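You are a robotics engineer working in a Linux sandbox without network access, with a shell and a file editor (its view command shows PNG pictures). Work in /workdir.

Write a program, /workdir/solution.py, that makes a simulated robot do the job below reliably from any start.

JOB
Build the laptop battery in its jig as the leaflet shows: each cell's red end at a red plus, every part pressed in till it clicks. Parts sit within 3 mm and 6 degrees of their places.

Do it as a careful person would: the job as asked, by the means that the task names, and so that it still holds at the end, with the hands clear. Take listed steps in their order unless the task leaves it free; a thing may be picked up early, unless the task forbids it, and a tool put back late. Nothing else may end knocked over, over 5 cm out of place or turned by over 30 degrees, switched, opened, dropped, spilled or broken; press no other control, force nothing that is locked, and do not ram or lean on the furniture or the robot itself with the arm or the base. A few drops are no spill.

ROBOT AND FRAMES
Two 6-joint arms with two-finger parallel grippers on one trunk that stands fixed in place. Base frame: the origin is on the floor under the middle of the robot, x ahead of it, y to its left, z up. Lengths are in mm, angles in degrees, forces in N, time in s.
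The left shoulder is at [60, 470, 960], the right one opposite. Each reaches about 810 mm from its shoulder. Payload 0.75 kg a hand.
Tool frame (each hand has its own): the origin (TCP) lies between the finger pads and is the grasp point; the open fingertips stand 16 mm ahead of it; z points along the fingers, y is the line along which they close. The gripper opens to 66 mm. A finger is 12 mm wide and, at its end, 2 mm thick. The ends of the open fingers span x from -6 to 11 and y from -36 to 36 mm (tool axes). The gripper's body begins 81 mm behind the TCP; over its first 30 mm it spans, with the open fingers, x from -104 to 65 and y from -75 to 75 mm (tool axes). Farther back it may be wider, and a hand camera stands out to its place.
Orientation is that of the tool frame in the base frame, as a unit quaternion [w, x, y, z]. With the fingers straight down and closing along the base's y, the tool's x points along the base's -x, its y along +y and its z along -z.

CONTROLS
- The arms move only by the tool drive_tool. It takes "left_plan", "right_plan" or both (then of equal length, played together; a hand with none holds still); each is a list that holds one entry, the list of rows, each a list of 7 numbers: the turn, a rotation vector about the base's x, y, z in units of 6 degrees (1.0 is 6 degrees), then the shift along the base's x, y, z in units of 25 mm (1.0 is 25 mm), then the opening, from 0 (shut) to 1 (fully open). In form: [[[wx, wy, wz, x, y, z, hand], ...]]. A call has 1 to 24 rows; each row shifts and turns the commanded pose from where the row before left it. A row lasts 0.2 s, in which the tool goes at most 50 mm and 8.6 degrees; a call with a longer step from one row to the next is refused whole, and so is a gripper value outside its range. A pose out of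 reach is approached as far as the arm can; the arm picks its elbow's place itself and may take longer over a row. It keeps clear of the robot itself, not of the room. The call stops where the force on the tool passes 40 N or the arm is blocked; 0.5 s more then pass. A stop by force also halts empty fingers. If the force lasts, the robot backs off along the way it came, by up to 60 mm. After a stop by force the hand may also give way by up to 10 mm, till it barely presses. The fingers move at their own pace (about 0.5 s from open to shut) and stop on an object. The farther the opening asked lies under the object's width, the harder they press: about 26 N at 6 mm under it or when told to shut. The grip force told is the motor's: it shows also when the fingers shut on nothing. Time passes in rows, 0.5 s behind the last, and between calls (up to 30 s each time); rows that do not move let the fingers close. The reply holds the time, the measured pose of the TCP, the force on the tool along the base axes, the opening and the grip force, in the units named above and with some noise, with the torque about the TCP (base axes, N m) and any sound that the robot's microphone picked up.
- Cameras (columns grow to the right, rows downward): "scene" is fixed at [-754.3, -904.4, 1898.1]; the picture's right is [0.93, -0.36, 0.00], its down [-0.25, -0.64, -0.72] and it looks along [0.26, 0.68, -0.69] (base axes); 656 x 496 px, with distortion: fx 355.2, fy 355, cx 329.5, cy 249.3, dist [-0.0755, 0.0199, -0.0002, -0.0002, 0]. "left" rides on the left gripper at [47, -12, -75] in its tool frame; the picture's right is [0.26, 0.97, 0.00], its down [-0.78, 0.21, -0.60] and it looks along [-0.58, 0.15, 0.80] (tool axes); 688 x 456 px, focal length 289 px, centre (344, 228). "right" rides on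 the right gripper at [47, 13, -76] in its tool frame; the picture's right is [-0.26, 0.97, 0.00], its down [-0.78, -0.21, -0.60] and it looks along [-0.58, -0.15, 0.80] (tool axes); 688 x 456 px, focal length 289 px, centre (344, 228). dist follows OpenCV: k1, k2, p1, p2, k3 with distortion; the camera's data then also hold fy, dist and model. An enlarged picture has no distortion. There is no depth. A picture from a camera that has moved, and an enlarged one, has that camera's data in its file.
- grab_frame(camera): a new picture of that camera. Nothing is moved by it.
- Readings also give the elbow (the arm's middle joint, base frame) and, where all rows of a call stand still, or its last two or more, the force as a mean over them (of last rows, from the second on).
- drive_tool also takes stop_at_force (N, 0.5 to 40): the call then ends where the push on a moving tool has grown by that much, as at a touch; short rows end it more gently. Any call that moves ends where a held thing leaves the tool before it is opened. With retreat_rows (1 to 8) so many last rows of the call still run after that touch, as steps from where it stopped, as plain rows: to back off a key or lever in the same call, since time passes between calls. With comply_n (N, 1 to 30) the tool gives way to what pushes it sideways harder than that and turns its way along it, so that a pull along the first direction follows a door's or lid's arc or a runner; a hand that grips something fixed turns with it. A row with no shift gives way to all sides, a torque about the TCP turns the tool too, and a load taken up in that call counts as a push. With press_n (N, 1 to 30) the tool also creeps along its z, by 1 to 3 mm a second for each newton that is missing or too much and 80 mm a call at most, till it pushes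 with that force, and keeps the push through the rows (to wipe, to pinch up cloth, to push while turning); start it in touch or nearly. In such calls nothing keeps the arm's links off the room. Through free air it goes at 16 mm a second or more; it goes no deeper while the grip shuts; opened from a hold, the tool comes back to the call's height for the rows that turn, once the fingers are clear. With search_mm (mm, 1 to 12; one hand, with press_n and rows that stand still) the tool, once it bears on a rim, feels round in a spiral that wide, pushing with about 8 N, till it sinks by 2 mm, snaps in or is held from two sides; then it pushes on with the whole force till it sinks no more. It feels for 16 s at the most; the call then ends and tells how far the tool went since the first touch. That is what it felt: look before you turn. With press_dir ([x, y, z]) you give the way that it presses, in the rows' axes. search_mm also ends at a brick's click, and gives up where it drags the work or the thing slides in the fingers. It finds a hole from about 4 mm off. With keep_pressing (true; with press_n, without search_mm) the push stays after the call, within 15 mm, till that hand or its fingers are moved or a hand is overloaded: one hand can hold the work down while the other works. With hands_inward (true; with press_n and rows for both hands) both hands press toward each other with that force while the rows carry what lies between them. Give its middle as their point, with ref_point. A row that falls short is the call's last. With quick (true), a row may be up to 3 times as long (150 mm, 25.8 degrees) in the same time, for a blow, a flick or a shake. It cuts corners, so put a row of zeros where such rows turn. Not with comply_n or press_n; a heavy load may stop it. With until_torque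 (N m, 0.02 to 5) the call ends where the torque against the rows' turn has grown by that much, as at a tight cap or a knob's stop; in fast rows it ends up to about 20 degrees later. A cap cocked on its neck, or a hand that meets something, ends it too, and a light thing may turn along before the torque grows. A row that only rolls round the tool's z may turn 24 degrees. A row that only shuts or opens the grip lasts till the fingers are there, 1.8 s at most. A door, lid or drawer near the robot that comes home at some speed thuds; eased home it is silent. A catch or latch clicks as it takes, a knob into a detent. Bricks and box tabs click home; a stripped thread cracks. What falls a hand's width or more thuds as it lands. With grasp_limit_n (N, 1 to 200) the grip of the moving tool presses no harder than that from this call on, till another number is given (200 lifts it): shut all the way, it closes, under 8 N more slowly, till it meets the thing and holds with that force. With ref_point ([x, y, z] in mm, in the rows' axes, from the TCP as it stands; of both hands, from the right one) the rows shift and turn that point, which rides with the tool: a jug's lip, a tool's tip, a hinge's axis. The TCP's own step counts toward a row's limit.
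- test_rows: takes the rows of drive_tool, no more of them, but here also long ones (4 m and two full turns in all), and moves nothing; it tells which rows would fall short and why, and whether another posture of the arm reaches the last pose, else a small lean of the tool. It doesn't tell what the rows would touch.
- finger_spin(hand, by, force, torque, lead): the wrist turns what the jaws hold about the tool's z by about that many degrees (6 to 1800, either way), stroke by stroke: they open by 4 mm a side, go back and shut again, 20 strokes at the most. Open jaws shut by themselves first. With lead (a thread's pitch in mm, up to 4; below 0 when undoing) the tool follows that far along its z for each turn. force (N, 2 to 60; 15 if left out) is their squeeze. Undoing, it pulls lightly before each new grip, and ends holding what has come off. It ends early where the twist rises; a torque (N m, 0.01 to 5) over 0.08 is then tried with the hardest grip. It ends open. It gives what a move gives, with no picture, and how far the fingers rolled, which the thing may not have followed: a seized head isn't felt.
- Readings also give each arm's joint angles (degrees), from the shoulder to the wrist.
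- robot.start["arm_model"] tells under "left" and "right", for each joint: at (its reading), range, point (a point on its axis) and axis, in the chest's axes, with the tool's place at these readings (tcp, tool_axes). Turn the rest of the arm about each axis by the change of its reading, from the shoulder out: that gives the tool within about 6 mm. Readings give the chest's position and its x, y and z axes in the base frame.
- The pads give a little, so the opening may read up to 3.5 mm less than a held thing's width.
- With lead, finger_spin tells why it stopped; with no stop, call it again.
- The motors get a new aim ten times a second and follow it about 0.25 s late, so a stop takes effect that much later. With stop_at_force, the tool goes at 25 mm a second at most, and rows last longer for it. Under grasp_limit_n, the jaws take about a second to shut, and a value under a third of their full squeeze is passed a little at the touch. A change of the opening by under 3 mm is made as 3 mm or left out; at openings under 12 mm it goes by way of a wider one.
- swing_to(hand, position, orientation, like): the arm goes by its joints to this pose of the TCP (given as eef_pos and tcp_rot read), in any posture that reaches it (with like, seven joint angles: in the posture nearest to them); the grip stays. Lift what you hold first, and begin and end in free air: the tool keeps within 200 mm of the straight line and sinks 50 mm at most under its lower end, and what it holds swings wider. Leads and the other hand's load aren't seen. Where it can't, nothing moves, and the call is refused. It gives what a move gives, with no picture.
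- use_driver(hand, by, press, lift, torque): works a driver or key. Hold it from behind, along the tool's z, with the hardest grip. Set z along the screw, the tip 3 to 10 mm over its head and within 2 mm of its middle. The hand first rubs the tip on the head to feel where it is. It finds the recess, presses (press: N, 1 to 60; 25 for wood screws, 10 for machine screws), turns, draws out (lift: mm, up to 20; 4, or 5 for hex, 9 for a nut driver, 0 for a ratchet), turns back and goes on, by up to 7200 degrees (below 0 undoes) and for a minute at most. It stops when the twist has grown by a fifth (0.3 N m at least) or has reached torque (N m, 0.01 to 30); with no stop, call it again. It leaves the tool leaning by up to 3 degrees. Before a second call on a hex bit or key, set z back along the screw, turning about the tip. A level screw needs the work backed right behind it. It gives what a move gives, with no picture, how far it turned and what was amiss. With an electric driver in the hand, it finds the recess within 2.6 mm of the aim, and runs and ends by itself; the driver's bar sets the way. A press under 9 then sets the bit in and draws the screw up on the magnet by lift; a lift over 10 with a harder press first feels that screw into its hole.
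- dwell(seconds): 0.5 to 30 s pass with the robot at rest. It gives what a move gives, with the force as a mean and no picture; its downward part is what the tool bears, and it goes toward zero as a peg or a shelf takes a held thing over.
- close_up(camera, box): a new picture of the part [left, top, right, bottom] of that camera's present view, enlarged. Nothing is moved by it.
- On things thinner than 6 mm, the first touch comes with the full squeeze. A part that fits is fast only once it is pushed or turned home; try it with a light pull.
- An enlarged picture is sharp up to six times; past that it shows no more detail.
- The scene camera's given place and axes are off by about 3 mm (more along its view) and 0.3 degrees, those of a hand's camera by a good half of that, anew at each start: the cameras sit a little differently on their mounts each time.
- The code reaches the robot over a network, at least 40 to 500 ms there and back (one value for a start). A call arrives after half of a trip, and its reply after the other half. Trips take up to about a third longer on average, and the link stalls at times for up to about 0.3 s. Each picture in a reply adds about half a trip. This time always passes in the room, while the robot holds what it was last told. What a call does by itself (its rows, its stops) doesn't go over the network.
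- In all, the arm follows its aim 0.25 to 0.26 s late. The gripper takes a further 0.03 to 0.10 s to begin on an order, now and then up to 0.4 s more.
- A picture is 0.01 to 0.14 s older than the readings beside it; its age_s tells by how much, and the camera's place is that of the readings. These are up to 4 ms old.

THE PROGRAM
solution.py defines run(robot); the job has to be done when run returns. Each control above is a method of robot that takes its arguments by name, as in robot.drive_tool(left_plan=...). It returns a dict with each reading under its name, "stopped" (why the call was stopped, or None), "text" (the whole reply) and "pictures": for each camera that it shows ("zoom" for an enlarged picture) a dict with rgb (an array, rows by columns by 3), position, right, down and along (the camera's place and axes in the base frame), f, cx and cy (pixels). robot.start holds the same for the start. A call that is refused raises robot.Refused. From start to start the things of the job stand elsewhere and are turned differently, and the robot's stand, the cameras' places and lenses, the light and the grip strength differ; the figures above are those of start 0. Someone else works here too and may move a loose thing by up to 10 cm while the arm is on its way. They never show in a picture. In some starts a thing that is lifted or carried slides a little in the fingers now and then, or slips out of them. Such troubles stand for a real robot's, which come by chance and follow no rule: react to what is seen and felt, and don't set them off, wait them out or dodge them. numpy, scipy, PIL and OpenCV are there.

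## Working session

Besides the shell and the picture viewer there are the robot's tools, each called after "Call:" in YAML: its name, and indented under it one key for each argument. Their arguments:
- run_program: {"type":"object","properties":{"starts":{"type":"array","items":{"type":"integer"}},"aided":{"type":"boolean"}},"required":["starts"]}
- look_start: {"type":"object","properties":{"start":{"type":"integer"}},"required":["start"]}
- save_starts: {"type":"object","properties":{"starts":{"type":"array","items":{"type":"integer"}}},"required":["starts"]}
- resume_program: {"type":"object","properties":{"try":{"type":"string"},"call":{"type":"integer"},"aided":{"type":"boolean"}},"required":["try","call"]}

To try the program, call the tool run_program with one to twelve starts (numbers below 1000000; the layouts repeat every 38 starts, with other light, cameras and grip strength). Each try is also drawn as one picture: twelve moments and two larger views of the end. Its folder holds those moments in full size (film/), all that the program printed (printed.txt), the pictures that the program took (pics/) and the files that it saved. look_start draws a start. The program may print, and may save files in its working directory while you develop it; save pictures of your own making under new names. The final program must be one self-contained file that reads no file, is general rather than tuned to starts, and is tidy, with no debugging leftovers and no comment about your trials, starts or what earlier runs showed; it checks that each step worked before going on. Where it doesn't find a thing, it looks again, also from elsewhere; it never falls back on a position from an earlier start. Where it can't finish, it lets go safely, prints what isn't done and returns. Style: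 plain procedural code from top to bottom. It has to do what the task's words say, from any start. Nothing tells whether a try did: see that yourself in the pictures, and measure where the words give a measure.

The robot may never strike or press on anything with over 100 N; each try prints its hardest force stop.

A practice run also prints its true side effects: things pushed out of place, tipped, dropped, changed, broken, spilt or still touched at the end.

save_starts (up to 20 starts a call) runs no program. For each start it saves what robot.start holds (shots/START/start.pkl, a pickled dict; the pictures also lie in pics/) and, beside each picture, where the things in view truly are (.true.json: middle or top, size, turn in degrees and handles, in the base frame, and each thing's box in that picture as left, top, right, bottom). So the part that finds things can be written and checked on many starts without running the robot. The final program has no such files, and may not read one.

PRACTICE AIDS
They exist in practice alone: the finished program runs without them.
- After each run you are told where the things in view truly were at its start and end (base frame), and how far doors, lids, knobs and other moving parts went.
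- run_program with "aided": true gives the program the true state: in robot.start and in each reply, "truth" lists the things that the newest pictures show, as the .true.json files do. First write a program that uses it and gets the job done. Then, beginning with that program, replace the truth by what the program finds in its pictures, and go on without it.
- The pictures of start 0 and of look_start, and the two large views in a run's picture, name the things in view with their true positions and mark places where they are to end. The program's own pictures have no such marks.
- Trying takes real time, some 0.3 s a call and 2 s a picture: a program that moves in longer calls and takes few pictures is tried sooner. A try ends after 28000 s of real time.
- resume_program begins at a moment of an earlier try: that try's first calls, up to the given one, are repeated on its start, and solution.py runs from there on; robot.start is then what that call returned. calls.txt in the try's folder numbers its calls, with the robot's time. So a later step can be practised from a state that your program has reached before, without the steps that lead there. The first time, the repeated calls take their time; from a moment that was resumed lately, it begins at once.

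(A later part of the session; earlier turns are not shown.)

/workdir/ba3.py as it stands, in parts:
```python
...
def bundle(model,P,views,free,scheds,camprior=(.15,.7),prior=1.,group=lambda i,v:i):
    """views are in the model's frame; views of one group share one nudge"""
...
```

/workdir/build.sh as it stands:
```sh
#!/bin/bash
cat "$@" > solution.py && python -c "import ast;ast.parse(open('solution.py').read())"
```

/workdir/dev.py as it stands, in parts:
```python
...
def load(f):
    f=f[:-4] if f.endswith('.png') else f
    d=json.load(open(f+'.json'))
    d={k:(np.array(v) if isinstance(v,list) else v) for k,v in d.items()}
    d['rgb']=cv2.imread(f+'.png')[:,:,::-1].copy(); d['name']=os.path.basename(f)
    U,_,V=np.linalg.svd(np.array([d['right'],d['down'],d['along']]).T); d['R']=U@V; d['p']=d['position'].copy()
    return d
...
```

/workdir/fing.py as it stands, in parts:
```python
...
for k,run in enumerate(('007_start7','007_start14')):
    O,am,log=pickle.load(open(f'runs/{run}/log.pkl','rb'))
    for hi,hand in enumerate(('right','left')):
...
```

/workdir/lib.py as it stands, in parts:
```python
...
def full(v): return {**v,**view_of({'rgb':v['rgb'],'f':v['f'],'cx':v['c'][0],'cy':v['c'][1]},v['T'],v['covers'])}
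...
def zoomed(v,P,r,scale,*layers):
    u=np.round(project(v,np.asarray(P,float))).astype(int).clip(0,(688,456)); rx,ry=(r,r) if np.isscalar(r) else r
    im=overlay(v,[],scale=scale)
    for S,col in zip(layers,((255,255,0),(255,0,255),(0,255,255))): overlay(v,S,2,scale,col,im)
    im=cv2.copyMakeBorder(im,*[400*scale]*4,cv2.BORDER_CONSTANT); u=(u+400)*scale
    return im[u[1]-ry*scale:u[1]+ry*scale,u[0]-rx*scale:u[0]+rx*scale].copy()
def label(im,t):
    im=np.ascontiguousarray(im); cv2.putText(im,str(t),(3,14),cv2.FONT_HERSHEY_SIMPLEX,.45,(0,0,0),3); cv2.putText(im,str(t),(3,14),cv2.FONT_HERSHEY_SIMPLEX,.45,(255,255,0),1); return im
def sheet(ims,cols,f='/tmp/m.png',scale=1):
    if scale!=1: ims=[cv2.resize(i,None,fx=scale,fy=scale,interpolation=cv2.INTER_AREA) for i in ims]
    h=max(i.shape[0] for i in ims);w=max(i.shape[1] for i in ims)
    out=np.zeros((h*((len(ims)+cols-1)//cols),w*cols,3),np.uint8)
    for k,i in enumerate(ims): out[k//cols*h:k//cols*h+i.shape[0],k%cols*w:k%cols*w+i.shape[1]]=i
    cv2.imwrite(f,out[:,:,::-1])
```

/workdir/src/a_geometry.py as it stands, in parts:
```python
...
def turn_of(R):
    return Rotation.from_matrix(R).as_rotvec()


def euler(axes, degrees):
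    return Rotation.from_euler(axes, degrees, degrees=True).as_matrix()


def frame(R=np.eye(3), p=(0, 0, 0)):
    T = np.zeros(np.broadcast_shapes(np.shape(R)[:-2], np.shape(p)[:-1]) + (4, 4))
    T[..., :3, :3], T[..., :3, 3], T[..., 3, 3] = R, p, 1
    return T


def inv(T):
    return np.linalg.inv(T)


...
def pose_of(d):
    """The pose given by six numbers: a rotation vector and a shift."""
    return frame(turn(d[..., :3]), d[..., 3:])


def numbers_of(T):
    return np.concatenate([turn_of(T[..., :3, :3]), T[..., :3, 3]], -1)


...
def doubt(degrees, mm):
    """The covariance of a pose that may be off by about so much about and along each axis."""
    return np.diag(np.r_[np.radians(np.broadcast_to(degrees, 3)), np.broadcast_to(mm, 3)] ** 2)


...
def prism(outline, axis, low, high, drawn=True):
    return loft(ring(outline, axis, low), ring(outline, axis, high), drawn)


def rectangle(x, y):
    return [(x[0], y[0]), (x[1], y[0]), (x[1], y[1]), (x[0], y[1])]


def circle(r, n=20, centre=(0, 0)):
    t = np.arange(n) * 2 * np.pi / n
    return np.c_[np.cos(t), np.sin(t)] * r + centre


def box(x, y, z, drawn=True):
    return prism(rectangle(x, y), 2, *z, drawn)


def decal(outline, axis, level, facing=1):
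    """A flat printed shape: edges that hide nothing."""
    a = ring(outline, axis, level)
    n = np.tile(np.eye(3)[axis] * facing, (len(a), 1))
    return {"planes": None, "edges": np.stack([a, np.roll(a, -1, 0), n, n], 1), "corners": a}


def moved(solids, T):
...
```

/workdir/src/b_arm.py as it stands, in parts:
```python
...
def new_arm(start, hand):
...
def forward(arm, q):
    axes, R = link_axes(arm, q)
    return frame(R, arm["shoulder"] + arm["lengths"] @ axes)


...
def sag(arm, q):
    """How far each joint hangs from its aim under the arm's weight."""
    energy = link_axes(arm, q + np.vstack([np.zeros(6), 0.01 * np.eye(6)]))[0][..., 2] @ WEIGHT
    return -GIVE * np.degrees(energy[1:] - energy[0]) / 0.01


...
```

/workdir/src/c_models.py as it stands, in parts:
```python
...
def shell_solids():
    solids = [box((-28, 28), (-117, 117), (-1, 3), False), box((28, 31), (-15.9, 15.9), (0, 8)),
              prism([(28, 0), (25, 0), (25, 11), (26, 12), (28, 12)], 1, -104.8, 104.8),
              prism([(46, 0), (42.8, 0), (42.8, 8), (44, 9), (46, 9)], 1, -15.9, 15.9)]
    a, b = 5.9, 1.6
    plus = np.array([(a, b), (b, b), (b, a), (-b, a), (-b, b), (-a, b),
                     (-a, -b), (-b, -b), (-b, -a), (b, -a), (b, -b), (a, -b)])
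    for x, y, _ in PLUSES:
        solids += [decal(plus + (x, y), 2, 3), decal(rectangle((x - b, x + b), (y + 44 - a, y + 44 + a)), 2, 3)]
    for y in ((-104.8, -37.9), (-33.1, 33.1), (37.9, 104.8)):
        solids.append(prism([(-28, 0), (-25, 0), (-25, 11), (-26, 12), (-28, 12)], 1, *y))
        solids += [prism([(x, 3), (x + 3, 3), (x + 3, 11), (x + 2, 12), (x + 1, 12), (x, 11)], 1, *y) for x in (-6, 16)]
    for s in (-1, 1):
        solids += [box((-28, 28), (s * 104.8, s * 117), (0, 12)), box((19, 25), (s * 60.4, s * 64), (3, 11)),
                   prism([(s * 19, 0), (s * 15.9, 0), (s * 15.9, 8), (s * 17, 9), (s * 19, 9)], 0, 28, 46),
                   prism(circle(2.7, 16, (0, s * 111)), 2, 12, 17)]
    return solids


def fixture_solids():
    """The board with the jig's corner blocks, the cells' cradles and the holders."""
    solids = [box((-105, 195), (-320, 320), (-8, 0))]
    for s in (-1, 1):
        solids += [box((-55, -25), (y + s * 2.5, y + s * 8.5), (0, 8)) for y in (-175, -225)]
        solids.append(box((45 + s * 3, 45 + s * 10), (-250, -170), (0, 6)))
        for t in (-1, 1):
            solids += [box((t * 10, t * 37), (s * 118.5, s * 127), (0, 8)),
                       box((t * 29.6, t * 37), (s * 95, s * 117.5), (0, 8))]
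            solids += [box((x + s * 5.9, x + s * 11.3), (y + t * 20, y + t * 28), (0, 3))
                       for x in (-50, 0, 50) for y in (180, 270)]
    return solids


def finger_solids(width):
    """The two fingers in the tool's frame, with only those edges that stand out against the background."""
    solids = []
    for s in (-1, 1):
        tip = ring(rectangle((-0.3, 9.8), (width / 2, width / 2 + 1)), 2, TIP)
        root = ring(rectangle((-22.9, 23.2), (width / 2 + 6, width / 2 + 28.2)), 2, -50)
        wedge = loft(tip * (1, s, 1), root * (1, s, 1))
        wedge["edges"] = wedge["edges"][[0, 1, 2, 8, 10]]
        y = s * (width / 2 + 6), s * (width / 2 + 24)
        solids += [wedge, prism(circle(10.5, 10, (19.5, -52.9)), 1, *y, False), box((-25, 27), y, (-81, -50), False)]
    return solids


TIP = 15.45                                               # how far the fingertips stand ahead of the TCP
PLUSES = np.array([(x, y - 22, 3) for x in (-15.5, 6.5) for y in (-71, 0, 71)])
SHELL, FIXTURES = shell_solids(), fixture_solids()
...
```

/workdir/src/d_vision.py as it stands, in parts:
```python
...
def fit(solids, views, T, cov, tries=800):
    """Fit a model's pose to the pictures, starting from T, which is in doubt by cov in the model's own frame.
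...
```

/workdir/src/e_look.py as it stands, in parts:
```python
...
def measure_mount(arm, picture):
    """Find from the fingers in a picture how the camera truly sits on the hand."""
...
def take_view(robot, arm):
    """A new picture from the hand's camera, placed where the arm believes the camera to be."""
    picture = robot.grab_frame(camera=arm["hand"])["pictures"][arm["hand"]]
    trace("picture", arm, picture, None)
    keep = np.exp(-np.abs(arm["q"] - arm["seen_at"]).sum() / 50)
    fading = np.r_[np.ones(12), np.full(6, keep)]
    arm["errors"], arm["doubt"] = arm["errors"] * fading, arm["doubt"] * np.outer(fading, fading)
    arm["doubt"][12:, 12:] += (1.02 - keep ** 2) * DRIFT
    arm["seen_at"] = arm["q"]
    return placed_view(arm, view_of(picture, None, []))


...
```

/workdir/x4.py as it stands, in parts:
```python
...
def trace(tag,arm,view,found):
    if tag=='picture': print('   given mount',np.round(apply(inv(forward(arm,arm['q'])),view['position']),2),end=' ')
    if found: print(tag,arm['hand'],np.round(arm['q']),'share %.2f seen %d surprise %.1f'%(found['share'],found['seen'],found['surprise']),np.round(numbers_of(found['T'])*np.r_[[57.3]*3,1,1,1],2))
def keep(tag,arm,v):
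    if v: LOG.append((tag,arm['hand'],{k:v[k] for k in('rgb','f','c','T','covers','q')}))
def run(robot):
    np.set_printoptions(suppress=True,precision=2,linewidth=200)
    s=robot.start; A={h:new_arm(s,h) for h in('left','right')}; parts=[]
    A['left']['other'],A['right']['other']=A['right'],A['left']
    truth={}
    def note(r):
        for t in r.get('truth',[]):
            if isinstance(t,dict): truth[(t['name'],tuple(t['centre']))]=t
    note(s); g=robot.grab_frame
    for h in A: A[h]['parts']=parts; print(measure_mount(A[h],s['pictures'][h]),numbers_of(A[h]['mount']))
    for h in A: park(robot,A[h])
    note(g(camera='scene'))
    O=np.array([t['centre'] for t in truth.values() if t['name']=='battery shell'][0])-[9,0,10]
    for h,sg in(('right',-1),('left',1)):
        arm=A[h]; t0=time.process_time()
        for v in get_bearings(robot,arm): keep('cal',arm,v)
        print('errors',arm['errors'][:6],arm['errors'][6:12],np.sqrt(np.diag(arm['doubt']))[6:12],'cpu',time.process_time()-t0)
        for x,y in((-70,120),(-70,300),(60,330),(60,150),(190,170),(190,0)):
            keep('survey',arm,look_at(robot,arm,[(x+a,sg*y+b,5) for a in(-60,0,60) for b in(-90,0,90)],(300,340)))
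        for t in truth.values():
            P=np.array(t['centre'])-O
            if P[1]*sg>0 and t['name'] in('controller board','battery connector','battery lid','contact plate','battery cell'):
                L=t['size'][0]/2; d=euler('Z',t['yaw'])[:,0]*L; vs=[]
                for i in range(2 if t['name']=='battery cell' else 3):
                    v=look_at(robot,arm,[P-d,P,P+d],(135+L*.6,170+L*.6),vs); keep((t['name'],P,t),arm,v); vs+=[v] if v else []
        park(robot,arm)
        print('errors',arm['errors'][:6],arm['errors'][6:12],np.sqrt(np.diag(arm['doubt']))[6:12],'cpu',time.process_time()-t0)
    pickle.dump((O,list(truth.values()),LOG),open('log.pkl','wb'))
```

View /tmp/m.png

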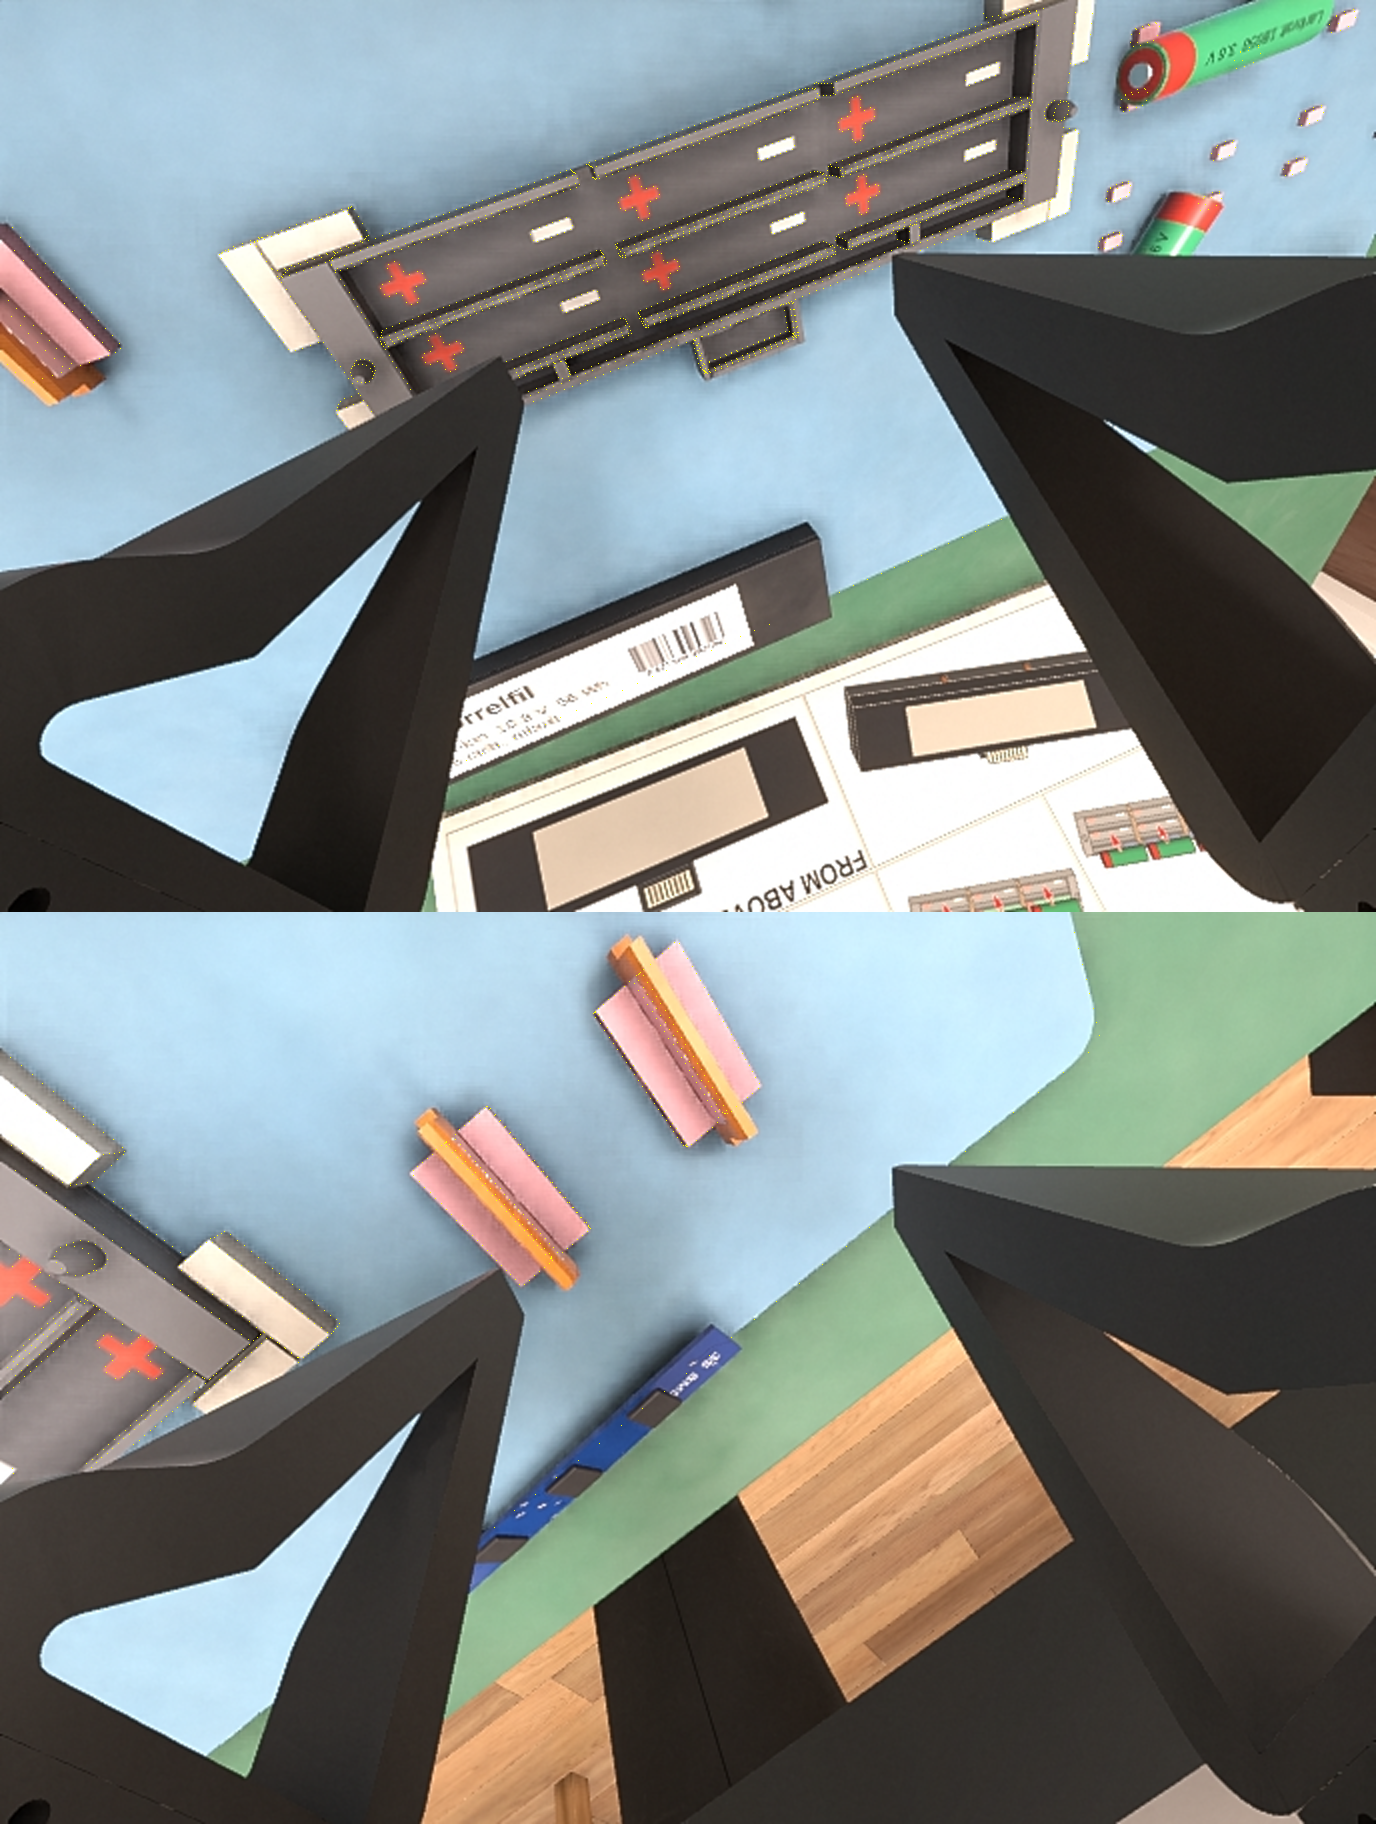

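```bash
cd /workdir && python - <<'E'
s=open('src/c_models.py').read()
s=s.replace("box((-55, -25), (y + s * 2.5, y + s * 8.5), (0, 8))","box((-56, -24), (y + s * 2.4, y + s * 10.4), (0, 5.5))")
s=s.replace("box((45 + s * 3, 45 + s * 10), (-250, -170), (0, 6))","box((45 + s * 2.9, 45 + s * 10.9), (-267, -183), (0, 5.5))")
s=s.replace("(s * 95, s * 117.5)","(s * 95, s * 118.5)").replace("(x + s * 5.9, x + s * 11.3)","(x + s * 7.1, x + s * 11.9)").replace("(0, 3))\n                       for x in","(0, 2.8))\n                       for x in")
s=s.replace("box((-105, 195), (-320, 320), (-8, 0))","box((-105, 194.5), (-319.7, 319.7), (-8, 0))").replace("a, b = 5.9, 1.6","a, b = 6.0, 1.7")
open('src/c_models.py','w').write(s)
E
cat > t16.py <<'E'
from lib import *
from scipy.optimize import least_squares
run=sys.argv[1]; k=int(run.split('start')[1])
O,truth,LOG=pickle.load(open(f'runs/{run}/log.pkl','rb'))
st=pickle.load(open(f'shots/{k}/start.pkl','rb'))
for h in('right','left'):
    arm=new_arm(st,h); measure_mount(arm,st['pictures'][h]); D=[]
    for t,hh,v in LOG:
        if hh!=h: continue
        v=full(v); f=fit(SHELL+FIXTURES,[v],np.eye(4),doubt(.5,3),0); f=fit(SHELL+FIXTURES,[v],f['T'],doubt(.5,3),0)
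        if f['seen']>400: D.append((v['q'],inv(f['T'])@v['T'],f['cov'],f['share'],f['seen']))
    Q=np.array([d[0] for d in D]); C=np.array([d[1] for d in D]); W=[np.linalg.cholesky(np.linalg.inv(d[2]+doubt(.05,.2))).T for d in D]
    print(h,len(D),np.round([d[3] for d in D],2))
    for name,use in(('joints',[]),('+mount',[0]),('+mount+sag',[0,1]),('+mount+gain',[0,2]),('all',[0,1,2])):
        def err(x):
            y=x[12:].reshape(3,6)*np.isin(range(3),use)[:,None]
            dq=x[6:12]+y[1]*np.array([sag(arm,q) for q in Q])+y[2]*(Q-Q.mean(0))/100
            T=pose_of(x[:6]*np.r_[[.01745]*3,1,1,1])@arm['base']@forward(arm,Q+dq)@pose_of(y[0]*np.r_[[.01745]*3,1,1,1])@arm['mount']
            return T
        def res(x): return np.r_[np.concatenate([w@d for w,d in zip(W,numbers_of(err(x)@inv(C)))]),x[6:]*.3]
        s=least_squares(res,np.zeros(30)); T=err(s.x)@inv(arm['mount']); Tt=C@inv(arm['mount'])
        e=np.c_[np.degrees(turn_of(T[:,:3,:3]@np.swapaxes(Tt[:,:3,:3],1,2))),T[:,:3,3]-Tt[:,:3,3]]
        print('  %-12s chi %.2f'%(name,np.sqrt((s.fun[:6*len(D)]**2).mean())),np.sqrt((e**2).mean(0)),s.x[6:12],*[s.x[12:].reshape(3,6)[u] for u in use])
E
python t16.py 016_start8
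```

```text
right 19 [0.87 0.79 0.84 0.78 0.91 0.93 0.91 0.84 0.83 0.83 0.8  0.82 0.83 0.82 0.79 0.85 0.83 0.82 0.76]
  joints       chi 1.99 [0.12 0.22 0.09 0.99 0.69 0.54] [-0.    1.13 -0.8   0.34  2.02  2.4 ]
  +mount       chi 0.72 [0.07 0.18 0.08 0.59 0.15 0.31] [-0.    0.01 -0.35  0.49  2.14  1.25] [ 0.12  0.02  1.25 -1.32  0.17  0.65]
  +mount+sag   chi 0.71 [0.07 0.18 0.08 0.59 0.13 0.3 ] [-0.    0.17 -0.33  0.48  2.15  1.25] [ 0.12  0.02  1.25 -1.31  0.15  0.65] [ 0.   -0.03 -0.17  0.03  0.08  0.  ]
  +mount+gain  chi 0.71 [0.07 0.18 0.08 0.59 0.13 0.29] [-0.    0.22 -0.53  0.49  2.16  1.25] [ 0.13  0.02  1.25 -1.31  0.15  0.64] [-0.06 -0.06  0.08 -0.02 -0.01 -0.  ]
  all          chi 0.70 [0.07 0.18 0.08 0.59 0.13 0.3 ] [ 0.    0.13 -0.37  0.48  2.16  1.24] [ 0.13  0.02  1.24 -1.3   0.15  0.62] [-0.    0.03 -0.22 -0.25  0.08 -0.  ] [-0.05 -0.12  0.01 -0.19 -0.    0.  ]
left 14 [0.89 0.83 0.81 0.83 0.89 0.9  0.9  0.8  0.8  0.83 0.89 0.84 0.89 0.86]
  joints       chi 1.78 [0.12 0.13 0.03 0.64 0.92 0.37] [-0.    1.25 -0.92 -1.98 -1.12 -1.12]
  +mount       chi 0.60 [0.09 0.12 0.03 0.33 0.2  0.21] [-0.    0.48 -0.5  -2.05 -1.05 -0.59] [-0.01  0.02 -0.59 -1.37  0.07  0.71]
  +mount+sag   chi 0.59 [0.09 0.12 0.03 0.33 0.21 0.22] [-0.    0.34 -0.44 -2.06 -1.05 -0.59] [-0.01  0.02 -0.59 -1.37  0.07  0.73] [-0.    0.04  0.01  0.11 -0.04  0.  ]
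  +mount+gain  chi 0.58 [0.08 0.11 0.04 0.32 0.2  0.2 ] [-0.    0.4  -0.51 -2.04 -1.06 -0.6 ] [-0.01  0.01 -0.6  -1.35  0.07  0.5 ] [-0.13  0.06  0.03  0.01  0.07  0.01]
  all          chi 0.56 [0.08 0.11 0.04 0.31 0.2  0.18] [ 0.    0.79 -0.75 -2.06 -1.09 -0.6 ] [-0.    0.01 -0.6  -1.35  0.08  0.58] [-0.   -0.34  0.54  0.07 -0.23 -0.  ] [-0.11  0.51  0.05  0.06 -0.04  0.  ]
```

```bash
cd /workdir && python t4.py | grep -E "start|j\+m\+base" ; python - <<'E'
from lib import *
for k in range(20):
    st=pickle.load(open(f'shots/{k}/start.pkl','rb')); o=[]
    for h,g in(('right',[48.41,12.51,-76.50]),('left',[47.61,-11.36,-75.59])):
        arm=new_arm(st,h); measure_mount(arm,st['pictures'][h]); o+=[arm['mount'][:3,3]-g]
    print(k,*o)
E
```

```text
007_start7 right 26 fk err 0.83
   j+m+base rms deg [0.06 0.08 0.06] mm [0.32 0.16 0.27] [-0.91 -0.3  -0.08  1.15  2.14  4.14] [ 0.01 -0.18 -1.36 -2.76  1.15  0.25] [-0.02  0.27  0.52  1.31  1.89 -1.82]
007_start7 left 26 fk err 0.79
   j+m+base rms deg [0.1  0.1  0.04] mm [0.27 0.2  0.25] [ 1.38 -0.11  0.08 -3.49 -0.73  2.24] [-0.2  -0.14  2.09 -0.17 -0.08 -1.19] [ 0.34  0.16  0.28 -0.09 -0.17 -2.23]
007_start14 right 29 fk err 0.77
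   j+m+base rms deg [0.06 0.08 0.04] mm [0.2  0.17 0.29] [ 1.18  0.07 -0.56 -2.86  0.19 -1.19] [ 0.1  -0.05 -3.01  0.38 -1.1   0.84] [-0.18  0.15 -0.31 -0.1   0.11 -3.55]
007_start14 left 27 fk err 1.15
   j+m+base rms deg [0.08 0.1  0.05] mm [0.25 0.2  0.26] [-0.29  0.07 -0.    1.42 -0.89 -3.4 ] [-0.21  0.04  0.44  1.55 -1.82 -0.42] [ 0.    0.01  0.17 -1.32  1.93  1.33]
0 [-0.87  1.79 -0.3 ] [ 3.03 -0.53 -2.26]
1 [-0.04 -1.16  1.98] [-0.09 -0.81 -0.84]
2 [ 4.2   0.51 -2.17] [ 0.27 -3.06 -1.64]
3 [-2.86 -0.59  2.74] [-0.85 -2.08 -0.11]
4 [ 1.58  1.5  -1.5 ] [ 0.32  0.48 -1.1 ]
5 [-2.1  -0.73  3.96] [ 0.74 -2.57  1.03]
6 [0.71 0.68 0.25] [ 0.27  0.77 -0.69]
7 [-1.4   0.91  0.26] [ 0.92 -0.08 -1.56]
8 [-3.14 -2.47  1.58] [-3.25 -1.28  1.94]
9 [1.04 0.35 0.19] [ 0.01  0.62 -1.59]
10 [-1.81  0.65 -0.89] [ 0.76  0.55 -1.99]
11 [-0.81  0.26 -0.39] [1.61 0.02 0.15]
12 [ 0.8   1.6  -2.54] [-0.58  0.72 -0.19]
13 [-0.71  0.12 -2.15] [ 1.1   0.13 -0.22]
14 [ 1.52 -1.24  0.82] [ 2.49 -1.82 -0.64]
15 [-2.61  0.06  1.29] [ 1.28 -1.83 -0.24]
16 [ 0.67 -0.92  1.14] [-0.18 -2.87  0.61]
17 [ 1.13 -0.57  0.21] [0.35 0.06 0.7 ]
18 [-0.22 -0.77  3.89] [ 1.69  1.   -3.19]
19 [-1.91 -0.04  2.09] [-1.   -1.21 -1.99]
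```

```bash
cd /workdir && python - <<'E'
s=open('src/c_models.py').read()
s=s.replace("rectangle((-0.3, 9.8),","rectangle((-1.5, 8.6),").replace("rectangle((-22.9, 23.2), (width / 2 + 6, width / 2 + 28.2)), 2, -50)","rectangle((-24.1, 22), (width / 2 + 6, width / 2 + 28.2)), 2, -49.5)")
s=s.replace("(19.5, -52.9)","(18.3, -52.5)").replace("box((-25, 27), y, (-81, -50), False)","box((-26, 26), y, (-81, -49.5), False)").replace("TIP = 15.45 ","TIP = 15.9  ")
open('src/c_models.py','w').write(s)
E
python t16.py 016_start8 | grep -E "joints|\+mount  "; python - <<'E'
from lib import *
O,truth,LOG=pickle.load(open('runs/016_start8/log.pkl','rb'))
ims=[label(zoomed(v,t[1],(56,42),3),(i,t[0][8:])) for i,(t,h,v) in enumerate(LOG) if type(t)==tuple]
sheet(ims,5)
E
```

```text
  joints       chi 0.88 [0.1  0.21 0.08 0.63 0.21 0.33] [ 0.   -0.09 -0.31  0.47  2.14  2.52]
  +mount       chi 0.72 [0.07 0.18 0.08 0.59 0.15 0.31] [ 0.    0.01 -0.35  0.49  2.14  1.25] [ 0.12  0.03  1.25 -0.13  0.2   0.21]
  joints       chi 0.64 [0.09 0.12 0.03 0.33 0.24 0.22] [ 0.    0.57 -0.56 -2.03 -1.04 -1.18]
  +mount       chi 0.60 [0.09 0.12 0.03 0.33 0.21 0.21] [ 0.    0.48 -0.5  -2.05 -1.05 -0.59] [-0.01  0.02 -0.59 -0.18  0.06  0.27]
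```

View /tmp/m.png

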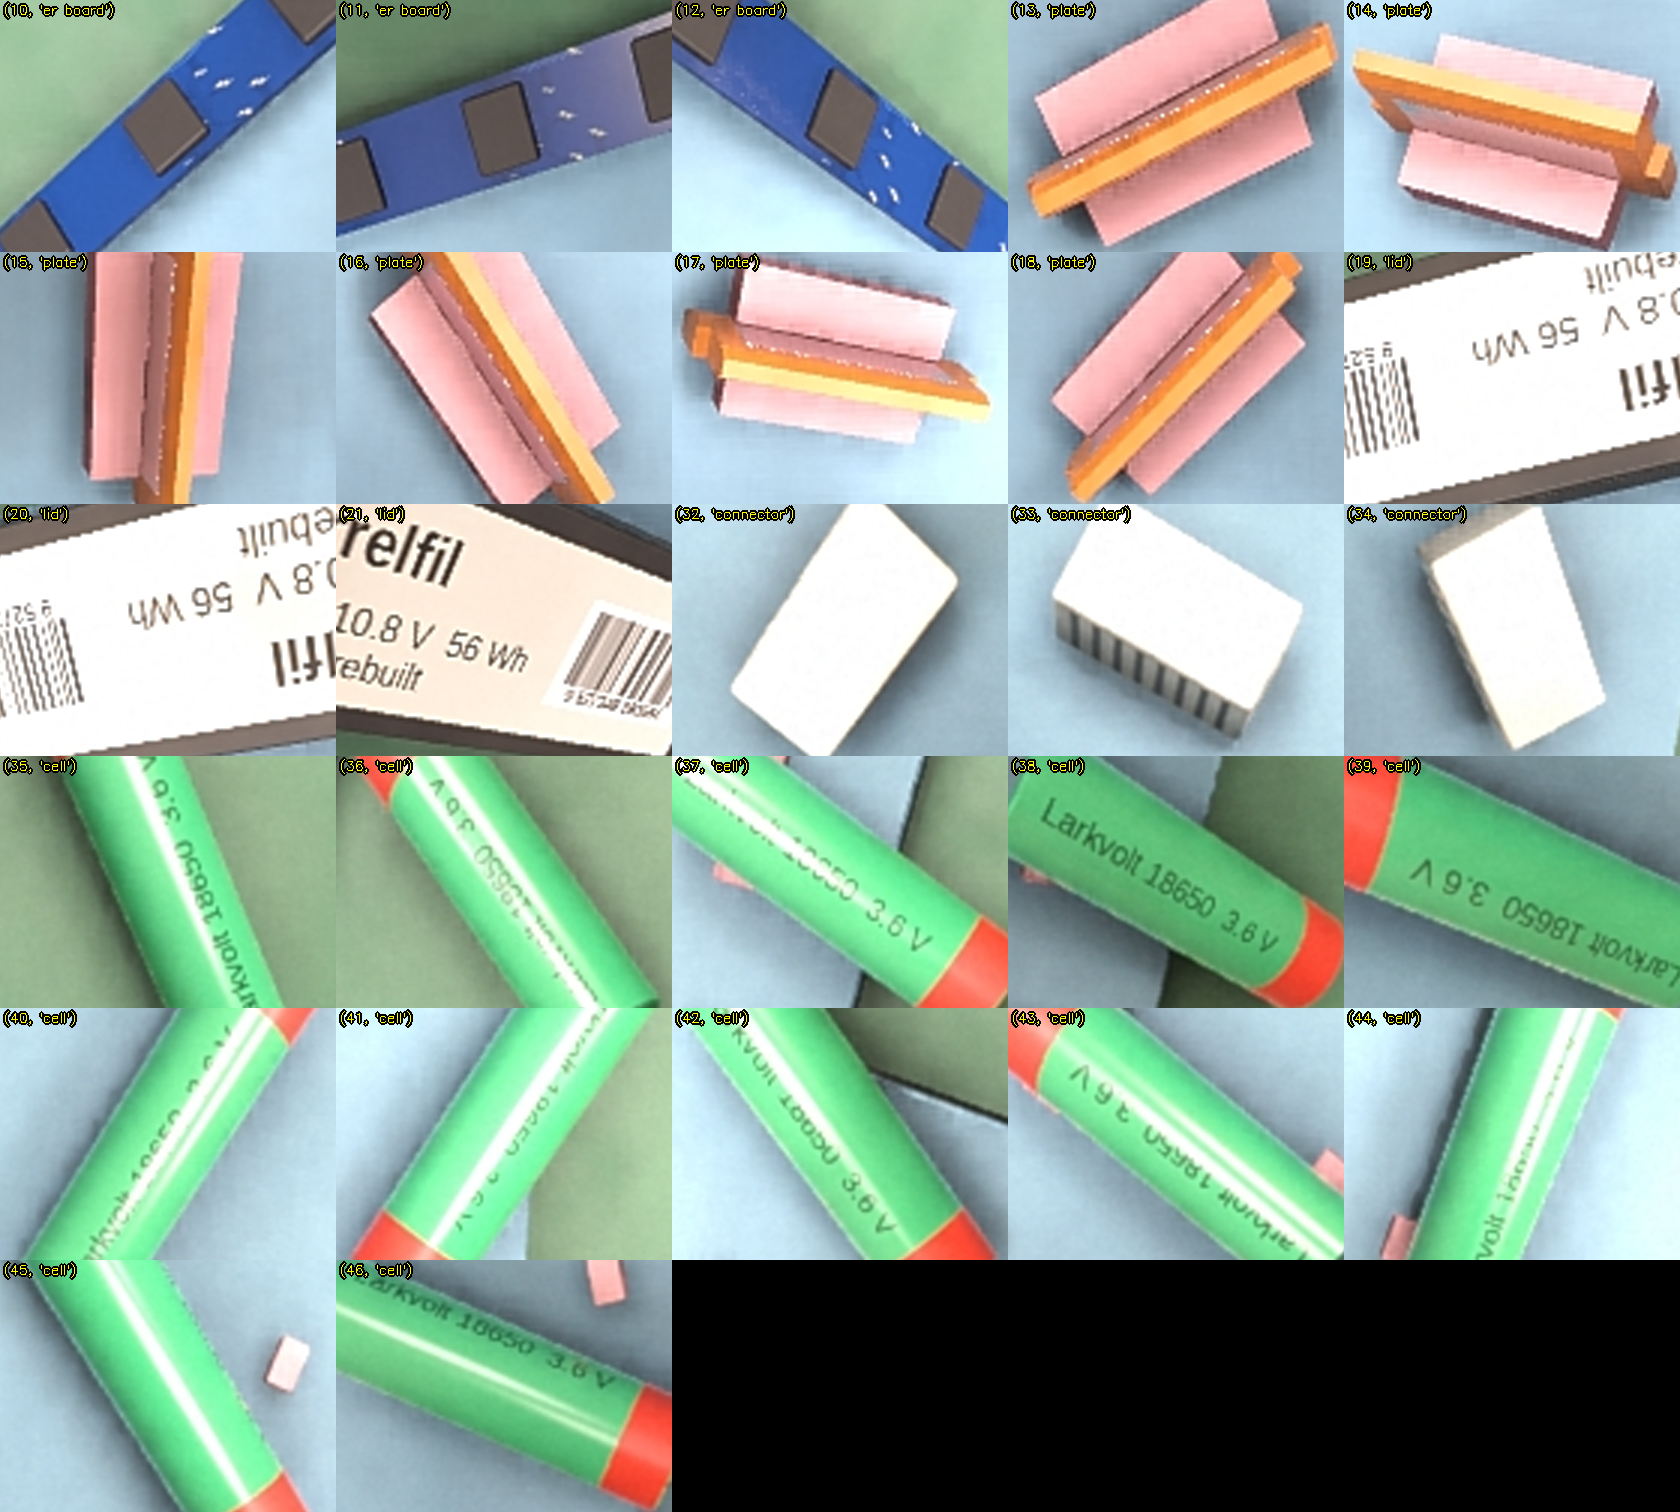

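```bash
cd /workdir && python - <<'E'
s=open('src/e_look.py').read()
s=s.replace('''    trace("picture", arm, picture, None)
''','')
open('src/e_look.py','w').write(s)
s=open('x4.py').read()
s=s.replace("if found: print(tag,","if found: print(file=open('trace.txt','a'),*(tag,").replace("1,1,1],2))\n","1,1,1],2)))\n")
s=s.replace("range(2 if t['name']=='battery cell' else 3)","range(1 if t['name'] in('battery cell','contact plate') else 3)")
open('x4.py','w').write(s)
E
./build.sh src/*.py x4.py
```

```text
(no output)
```

Call:
run_program:
  starts: [6,9,14]
  aided: true

```text
start 6: the program ran to its end; ended at 219 s after 95 calls; force stops 0; side effects: none; picture: runs/017_start6/film.png
truly, at the start (base frame, mm): controller board middle [562.0, -351.0, 750.0], turned 141.0 degrees; battery connector middle [295.0, -147.0, 748.0], turned -102.0 degrees; contact plate middle [378.0, -303.0, 757.0], turned -90.0 degrees; contact plate middle [378.0, -353.0, 757.0], turned -90.0 degrees; battery cell middle [368.0, 142.0, 757.0], turned -90.0 degrees; battery cell middle [418.0, 142.0, 757.0], turned 90.0 degrees; battery cell middle [479.0, 234.0, 749.0], turned -166.0 degrees; battery cell middle [285.0, 61.0, 749.0], turned 89.0 degrees; battery cell middle [418.0, 52.0, 757.0], turned -90.0 degrees; battery cell middle [509.0, 47.0, 757.0], turned -81.0 degrees; battery lid middle [625.0, -82.0, 753.0], turned -93.0 degrees; battery shell middle [427.0, -128.0, 758.0], turned -90.0 degrees; battery parts board middle [463.0, -128.0, 748.0], turned -90.0 degrees
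truly, at the end (base frame, mm): controller board middle [562.0, -351.0, 750.0], turned 141.0 degrees; battery connector middle [295.0, -147.0, 748.0], turned -102.0 degrees; contact plate middle [378.0, -303.0, 757.0], turned -90.0 degrees; contact plate middle [378.0, -353.0, 757.0], turned -90.0 degrees; battery cell middle [285.0, 61.0, 749.0], turned 89.0 degrees; battery cell middle [418.0, 52.0, 757.0], turned -90.0 degrees; battery cell middle [509.0, 47.0, 757.0], turned -81.0 degrees; battery lid middle [625.0, -82.0, 753.0], turned -93.0 degrees; battery shell middle [427.0, -128.0, 758.0], turned -90.0 degrees
True [ -0.54  -0.42   1.26  46.7  -10.59 -75.83]
True [ -0.45  -0.58   1.76  47.95  13.19 -75.8 ]
errors [  0.     0.01  -0.01   9.79 126.42  -0.43] [ 0.38 -0.12 -0.11 -0.33  2.06  1.02] [1.26 0.33 0.29 0.09 0.24 0.18] cpu 1.4849830880000003
errors [  0.     0.01  -0.01  10.97 125.92  -1.44] [ 0.49 -0.18 -0.19 -0.32  2.25  0.97] [1.22 0.14 0.09 0.04 0.07 0.05] cpu 3.0368721520000004
errors [ -0.    -0.    -0.     7.25 128.35   3.4 ] [ 0.46  0.3   0.05 -1.32  1.23 -1.84] [1.35 0.37 0.36 0.08 0.12 0.2 ] cpu 1.5627144020000001
errors [ -0.    -0.    -0.     6.37 127.55   1.5 ] [ 0.56 -0.01  0.27 -1.3   1.2  -1.84] [1.34 0.23 0.14 0.05 0.07 0.05] cpu 3.007316727

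start 9: the program ran to its end; ended at 235 s after 100 calls; force stops 0; side effects: none; picture: runs/017_start9/film.png
truly, at the start (base frame, mm): controller board middle [311.0, -164.0, 750.0], turned -65.0 degrees; battery connector middle [302.0, -317.0, 750.0], turned 137.0 degrees; contact plate middle [378.0, -203.0, 757.0], turned -90.0 degrees; contact plate middle [378.0, -253.0, 757.0], turned -90.0 degrees; battery cell middle [320.0, 237.0, 757.0], turned -80.0 degrees; battery cell middle [418.0, 242.0, 757.0], turned 90.0 degrees; battery cell middle [492.0, 310.0, 754.0], turned 61.0 degrees; battery cell middle [339.0, 156.0, 757.0], turned 78.0 degrees; battery cell middle [418.0, 152.0, 757.0], turned -90.0 degrees; battery cell middle [496.0, 136.0, 757.0], turned -73.0 degrees; battery lid middle [601.0, -172.0, 755.0], turned 56.0 degrees; battery shell middle [427.0, -28.0, 758.0], turned -90.0 degrees; battery parts board middle [463.0, -28.0, 748.0], turned -90.0 degrees
truly, at the end (base frame, mm): controller board middle [311.0, -164.0, 750.0], turned -65.0 degrees; battery connector middle [302.0, -317.0, 750.0], turned 137.0 degrees; contact plate middle [378.0, -203.0, 757.0], turned -90.0 degrees; contact plate middle [378.0, -253.0, 757.0], turned -90.0 degrees; battery cell middle [320.0, 237.0, 757.0], turned -80.0 degrees; battery cell middle [418.0, 242.0, 757.0], turned 90.0 degrees; battery cell middle [492.0, 310.0, 754.0], turned 61.0 degrees; battery cell middle [339.0, 156.0, 757.0], turned 78.0 degrees; battery cell middle [418.0, 152.0, 757.0], turned -90.0 degrees; battery cell middle [496.0, 136.0, 757.0], turned -73.0 degrees; battery lid middle [601.0, -172.0, 755.0], turned 56.0 degrees
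True [ -0.55  -0.42   1.26  46.43 -10.73 -76.74]
True [ -0.45  -0.58   1.76  48.27  12.85 -75.87]
errors [ 0.    0.   -0.01  8.21 22.77  3.12] [0.04 0.15 0.16 1.6  0.03 2.02] [1.29 0.38 0.3  0.1  0.17 0.21] cpu 1.5247694740000002
errors [ 0.   -0.   -0.01  9.64 22.92  2.57] [ 0.13 -0.07  0.44  1.65 -0.03  2.06] [1.17 0.18 0.1  0.04 0.06 0.05] cpu 3.333096694
errors [ 0.   -0.   -0.02 -6.84 19.85  0.61] [ 0.15  0.38 -0.3   3.07 -0.06  1.84] [1.36 0.44 0.43 0.1  0.17 0.26] cpu 1.6434652670000003
errors [ 0.   -0.   -0.01 -3.44 21.75 -0.82] [-0.26  0.1  -0.05  3.12 -0.12  2.04] [1.2  0.24 0.16 0.05 0.1  0.06] cpu 2.79203613

start 14: the program ran to its end; ended at 278 s after 100 calls; force stops 0; side effects: none; picture: runs/017_start14/film.png
truly, at the start (base frame, mm): controller board middle [368.0, -314.0, 746.0], turned -13.0 degrees; battery connector middle [302.0, 7.0, 753.0], turned 13.0 degrees; contact plate middle [328.0, -153.0, 757.0], turned -90.0 degrees; contact plate middle [328.0, -203.0, 757.0], turned -90.0 degrees; battery cell middle [334.0, 389.0, 749.0], turned 149.0 degrees; battery cell middle [368.0, 292.0, 757.0], turned 90.0 degrees; battery cell middle [418.0, 292.0, 757.0], turned -90.0 degrees; battery cell middle [318.0, 202.0, 757.0], turned 90.0 degrees; battery cell middle [368.0, 202.0, 757.0], turned -90.0 degrees; battery cell middle [430.0, 195.0, 757.0], turned 14.0 degrees; battery lid middle [497.0, -143.0, 755.0], turned -91.0 degrees; battery shell middle [377.0, 22.0, 758.0], turned -90.0 degrees; battery parts board middle [413.0, 22.0, 748.0], turned -90.0 degrees; battery leaflet middle [727.0, -52.0, 873.0], turned -94.0 degrees
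truly, at the end (base frame, mm): controller board middle [368.0, -314.0, 746.0], turned -13.0 degrees; battery connector middle [302.0, 7.0, 753.0], turned 13.0 degrees; contact plate middle [328.0, -153.0, 757.0], turned -90.0 degrees; contact plate middle [328.0, -203.0, 757.0], turned -90.0 degrees; battery cell middle [334.0, 389.0, 749.0], turned 149.0 degrees; battery cell middle [368.0, 292.0, 757.0], turned 90.0 degrees; battery cell middle [418.0, 292.0, 757.0], turned -90.0 degrees; battery cell middle [318.0, 202.0, 757.0], turned 90.0 degrees; battery cell middle [368.0, 202.0, 757.0], turned -90.0 degrees; battery cell middle [430.0, 195.0, 757.0], turned 14.0 degrees; battery lid middle [497.0, -143.0, 755.0], turned -91.0 degrees; yellow plug middle [563.0, -677.0, 745.0], turned -90.0 degrees
True [ -0.54  -0.42   1.26  48.92 -13.18 -75.79]
True [ -0.45  -0.58   1.76  48.75  11.26 -75.24]
errors [ -0.     0.     0.02  40.03 -12.86  -1.72] [-0.21  0.21 -0.51 -3.01  0.1  -4.1 ] [0.9  0.42 0.32 0.08 0.15 0.18] cpu 1.5319436370000004
errors [ -0.     0.     0.02  39.96 -13.05  -2.43] [-0.23  0.12 -0.45 -2.95  0.07 -4.24] [0.83 0.18 0.1  0.04 0.06 0.05] cpu 3.2832949890000003
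errors [  0.     0.     0.    49.88 -20.68   0.48] [ 0.38 -0.01 -0.   -1.41 -0.79  3.71] [0.8  0.39 0.28 0.09 0.17 0.2 ] cpu 1.5150350049999997
errors [  0.     0.     0.    49.76 -20.75  -0.11] [ 0.38 -0.08 -0.01 -1.35 -0.75  3.71] [0.73 0.23 0.15 0.05 0.1  0.06] cpu 2.7261609030000002
```

```bash
cd /workdir && cat > pm.py <<'E'
from ba3 import *
def cell(P):
    p=type('o',(),P); c=circle(p.r,24); return [prism(c,1,-p.L,p.yb),prism(c,1,p.yb,p.L2)]
def plate(P):
    p=type('o',(),P)
    return [box((-p.L,p.L),(-p.t,p.t),(-9,p.zs)),prism([(-p.t,p.zs),(p.t,p.zs),(p.t,p.zc),(p.tt,p.H),(-p.tt,p.H),(-p.t,p.zc)],0,-p.L2,p.L2)]
def ctrl(P):
    p=type('o',(),P)
    return [box((p.xf,p.xb),(-p.L,p.L),(-p.H,p.H))]+[box((p.xc,p.xf),(y-p.cw,y+p.cw),(p.z0,p.z1)) for y in(p.y0,p.y1,p.y2)]
def conn(P):
    p=type('o',(),P)
    return [box((-p.W,p.W),(-p.L,p.L),(-p.H,p.H))]+[decal(rectangle((-p.sw,p.sw),(i*p.sp-p.sl,i*p.sp+p.sl)),2,p.H) for i in range(-3,4)]
def lid(P):
    p=type('o',(),P)
    return [box((-p.W,p.W),(-p.L,p.L),(-p.H,p.H)),decal(rectangle((p.x0,p.x1),(p.y0,p.y1)),2,p.H)]
M={'battery cell':(cell,dict(r=9,L=32.5,L2=32.5,yb=-23)),'contact plate':(plate,dict(L=22,L2=19.5,t=2,tt=1,zs=0,zc=7,H=9)),
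 'controller board':(ctrl,dict(xf=-1.5,xb=2.5,xc=-2.5,L=60,H=9,cw=6,z0=-7,z1=7,y0=-32,y1=0,y2=32)),'battery connector':(conn,dict(W=5.5,L=15.5,H=8.5,sw=4.5,sp=3.8,sl=.7)),'battery lid':(lid,dict(W=28,L=117,H=6.5,x0=-22,x1=22,y0=-68,y1=68))}
def starts(name,P,t):
    y=t['yaw']; Z=lambda a:euler('Z',a)
    if name=='battery cell': Rs=[Z(y+90)]
    elif name=='contact plate': Rs=[np.eye(3)]
    elif name=='battery lid': Rs=[Z(y+90)]
    elif name=='controller board': Rs=[Z(y+a)@euler('Y',90+b) for a in(90,-90) for b in(0,-25,25)]
    else: Rs=[Z(y+a)@euler('Y',b) for a in(90,-90) for b in(90,0,180)]
    return [frame(R,P) for R in Rs]
RUNS=['016_start8','017_start6','017_start9','017_start14']
if __name__=='__main__':
    I=[]
    for run in RUNS:
        O,truth,LOG=pickle.load(open(f'runs/{run}/log.pkl','rb')); G={}
        for t,h,v in LOG:
            if type(t)==tuple: G.setdefault((t[0],tuple(t[1])),(t,[]))[1].append(full(v))
        for (name,P),(t,V) in G.items():
            for v in V: v['covers']=v['covers']+FIXTURES+SHELL
            S=M[name][0](M[name][1]); F=[fit(S,V,T,doubt(7,1.2),1500) for T in starts(name,P,t[2])]; f=max(F,key=lambda f:f['share'])
            print(run,name,np.round([f['share'] for f in F],2),f['seen'],f['T'][:3,3]-P); I.append((name,f['T'],[{k:x for k,x in v.items() if k not in('tone','kept')} for v in V]))
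    pickle.dump(I,open('inst.pkl','wb'))
E
time python pm.py | grep -v "cell\|plate"; python - <<'E'
from pm import *
I=pickle.load(open('inst.pkl','rb')); ims=[]
for name,T,V in I:
    if name in('controller board','battery connector'):
        for v in V[:2]: ims.append(zoomed(v,T[:3,3],(105,70) if 'contr' in name else (52,35),2 if 'contr' in name else 4,moved(M[name][0](M[name][1]),T)))
sheet(ims,4)
E
```

```text
016_start8 controller board [0.78 0.76 0.8  0.77 0.8  0.76] 615 [ 0.59 -0.53 -0.47]
016_start8 battery lid [0.53] 822 [ 0.14 -0.74 -1.55]
016_start8 battery connector [0.88 0.23 0.52 0.8  0.22 0.52] 242 [ 0.04 -0.27  0.85]
017_start6 controller board [0.98 0.98 0.97 0.98 0.97 0.97] 565 [-0.12 -0.07 -0.57]
017_start6 battery connector [0.56 0.44 0.85 0.39 0.44 0.86] 223 [-0.09  0.09  0.64]
017_start6 battery lid [0.93] 974 [-0.2  -0.39 -1.22]
017_start9 controller board [0.96 0.96 0.95 0.95 0.96 0.96] 638 [ 0.38  0.14 -0.02]
017_start9 battery connector [0.92 0.27 0.56 0.83 0.25 0.55] 202 [ 0.37 -0.16  0.14]
017_start9 battery lid [0.92] 852 [-0.1   0.19 -0.6 ]
017_start14 controller board [0.86 0.86 0.87 0.86 0.88 0.86] 673 [-0.56  0.09 -0.64]
017_start14 battery connector [0.72 0.26 0.64 0.82 0.26 0.62] 296 [-0.08  0.03  0.23]
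017_start14 battery lid [0.93] 871 [ 0.    0.08 -0.15]
real	0m11.776s
user	0m11.545s
sys	0m0.434s
```

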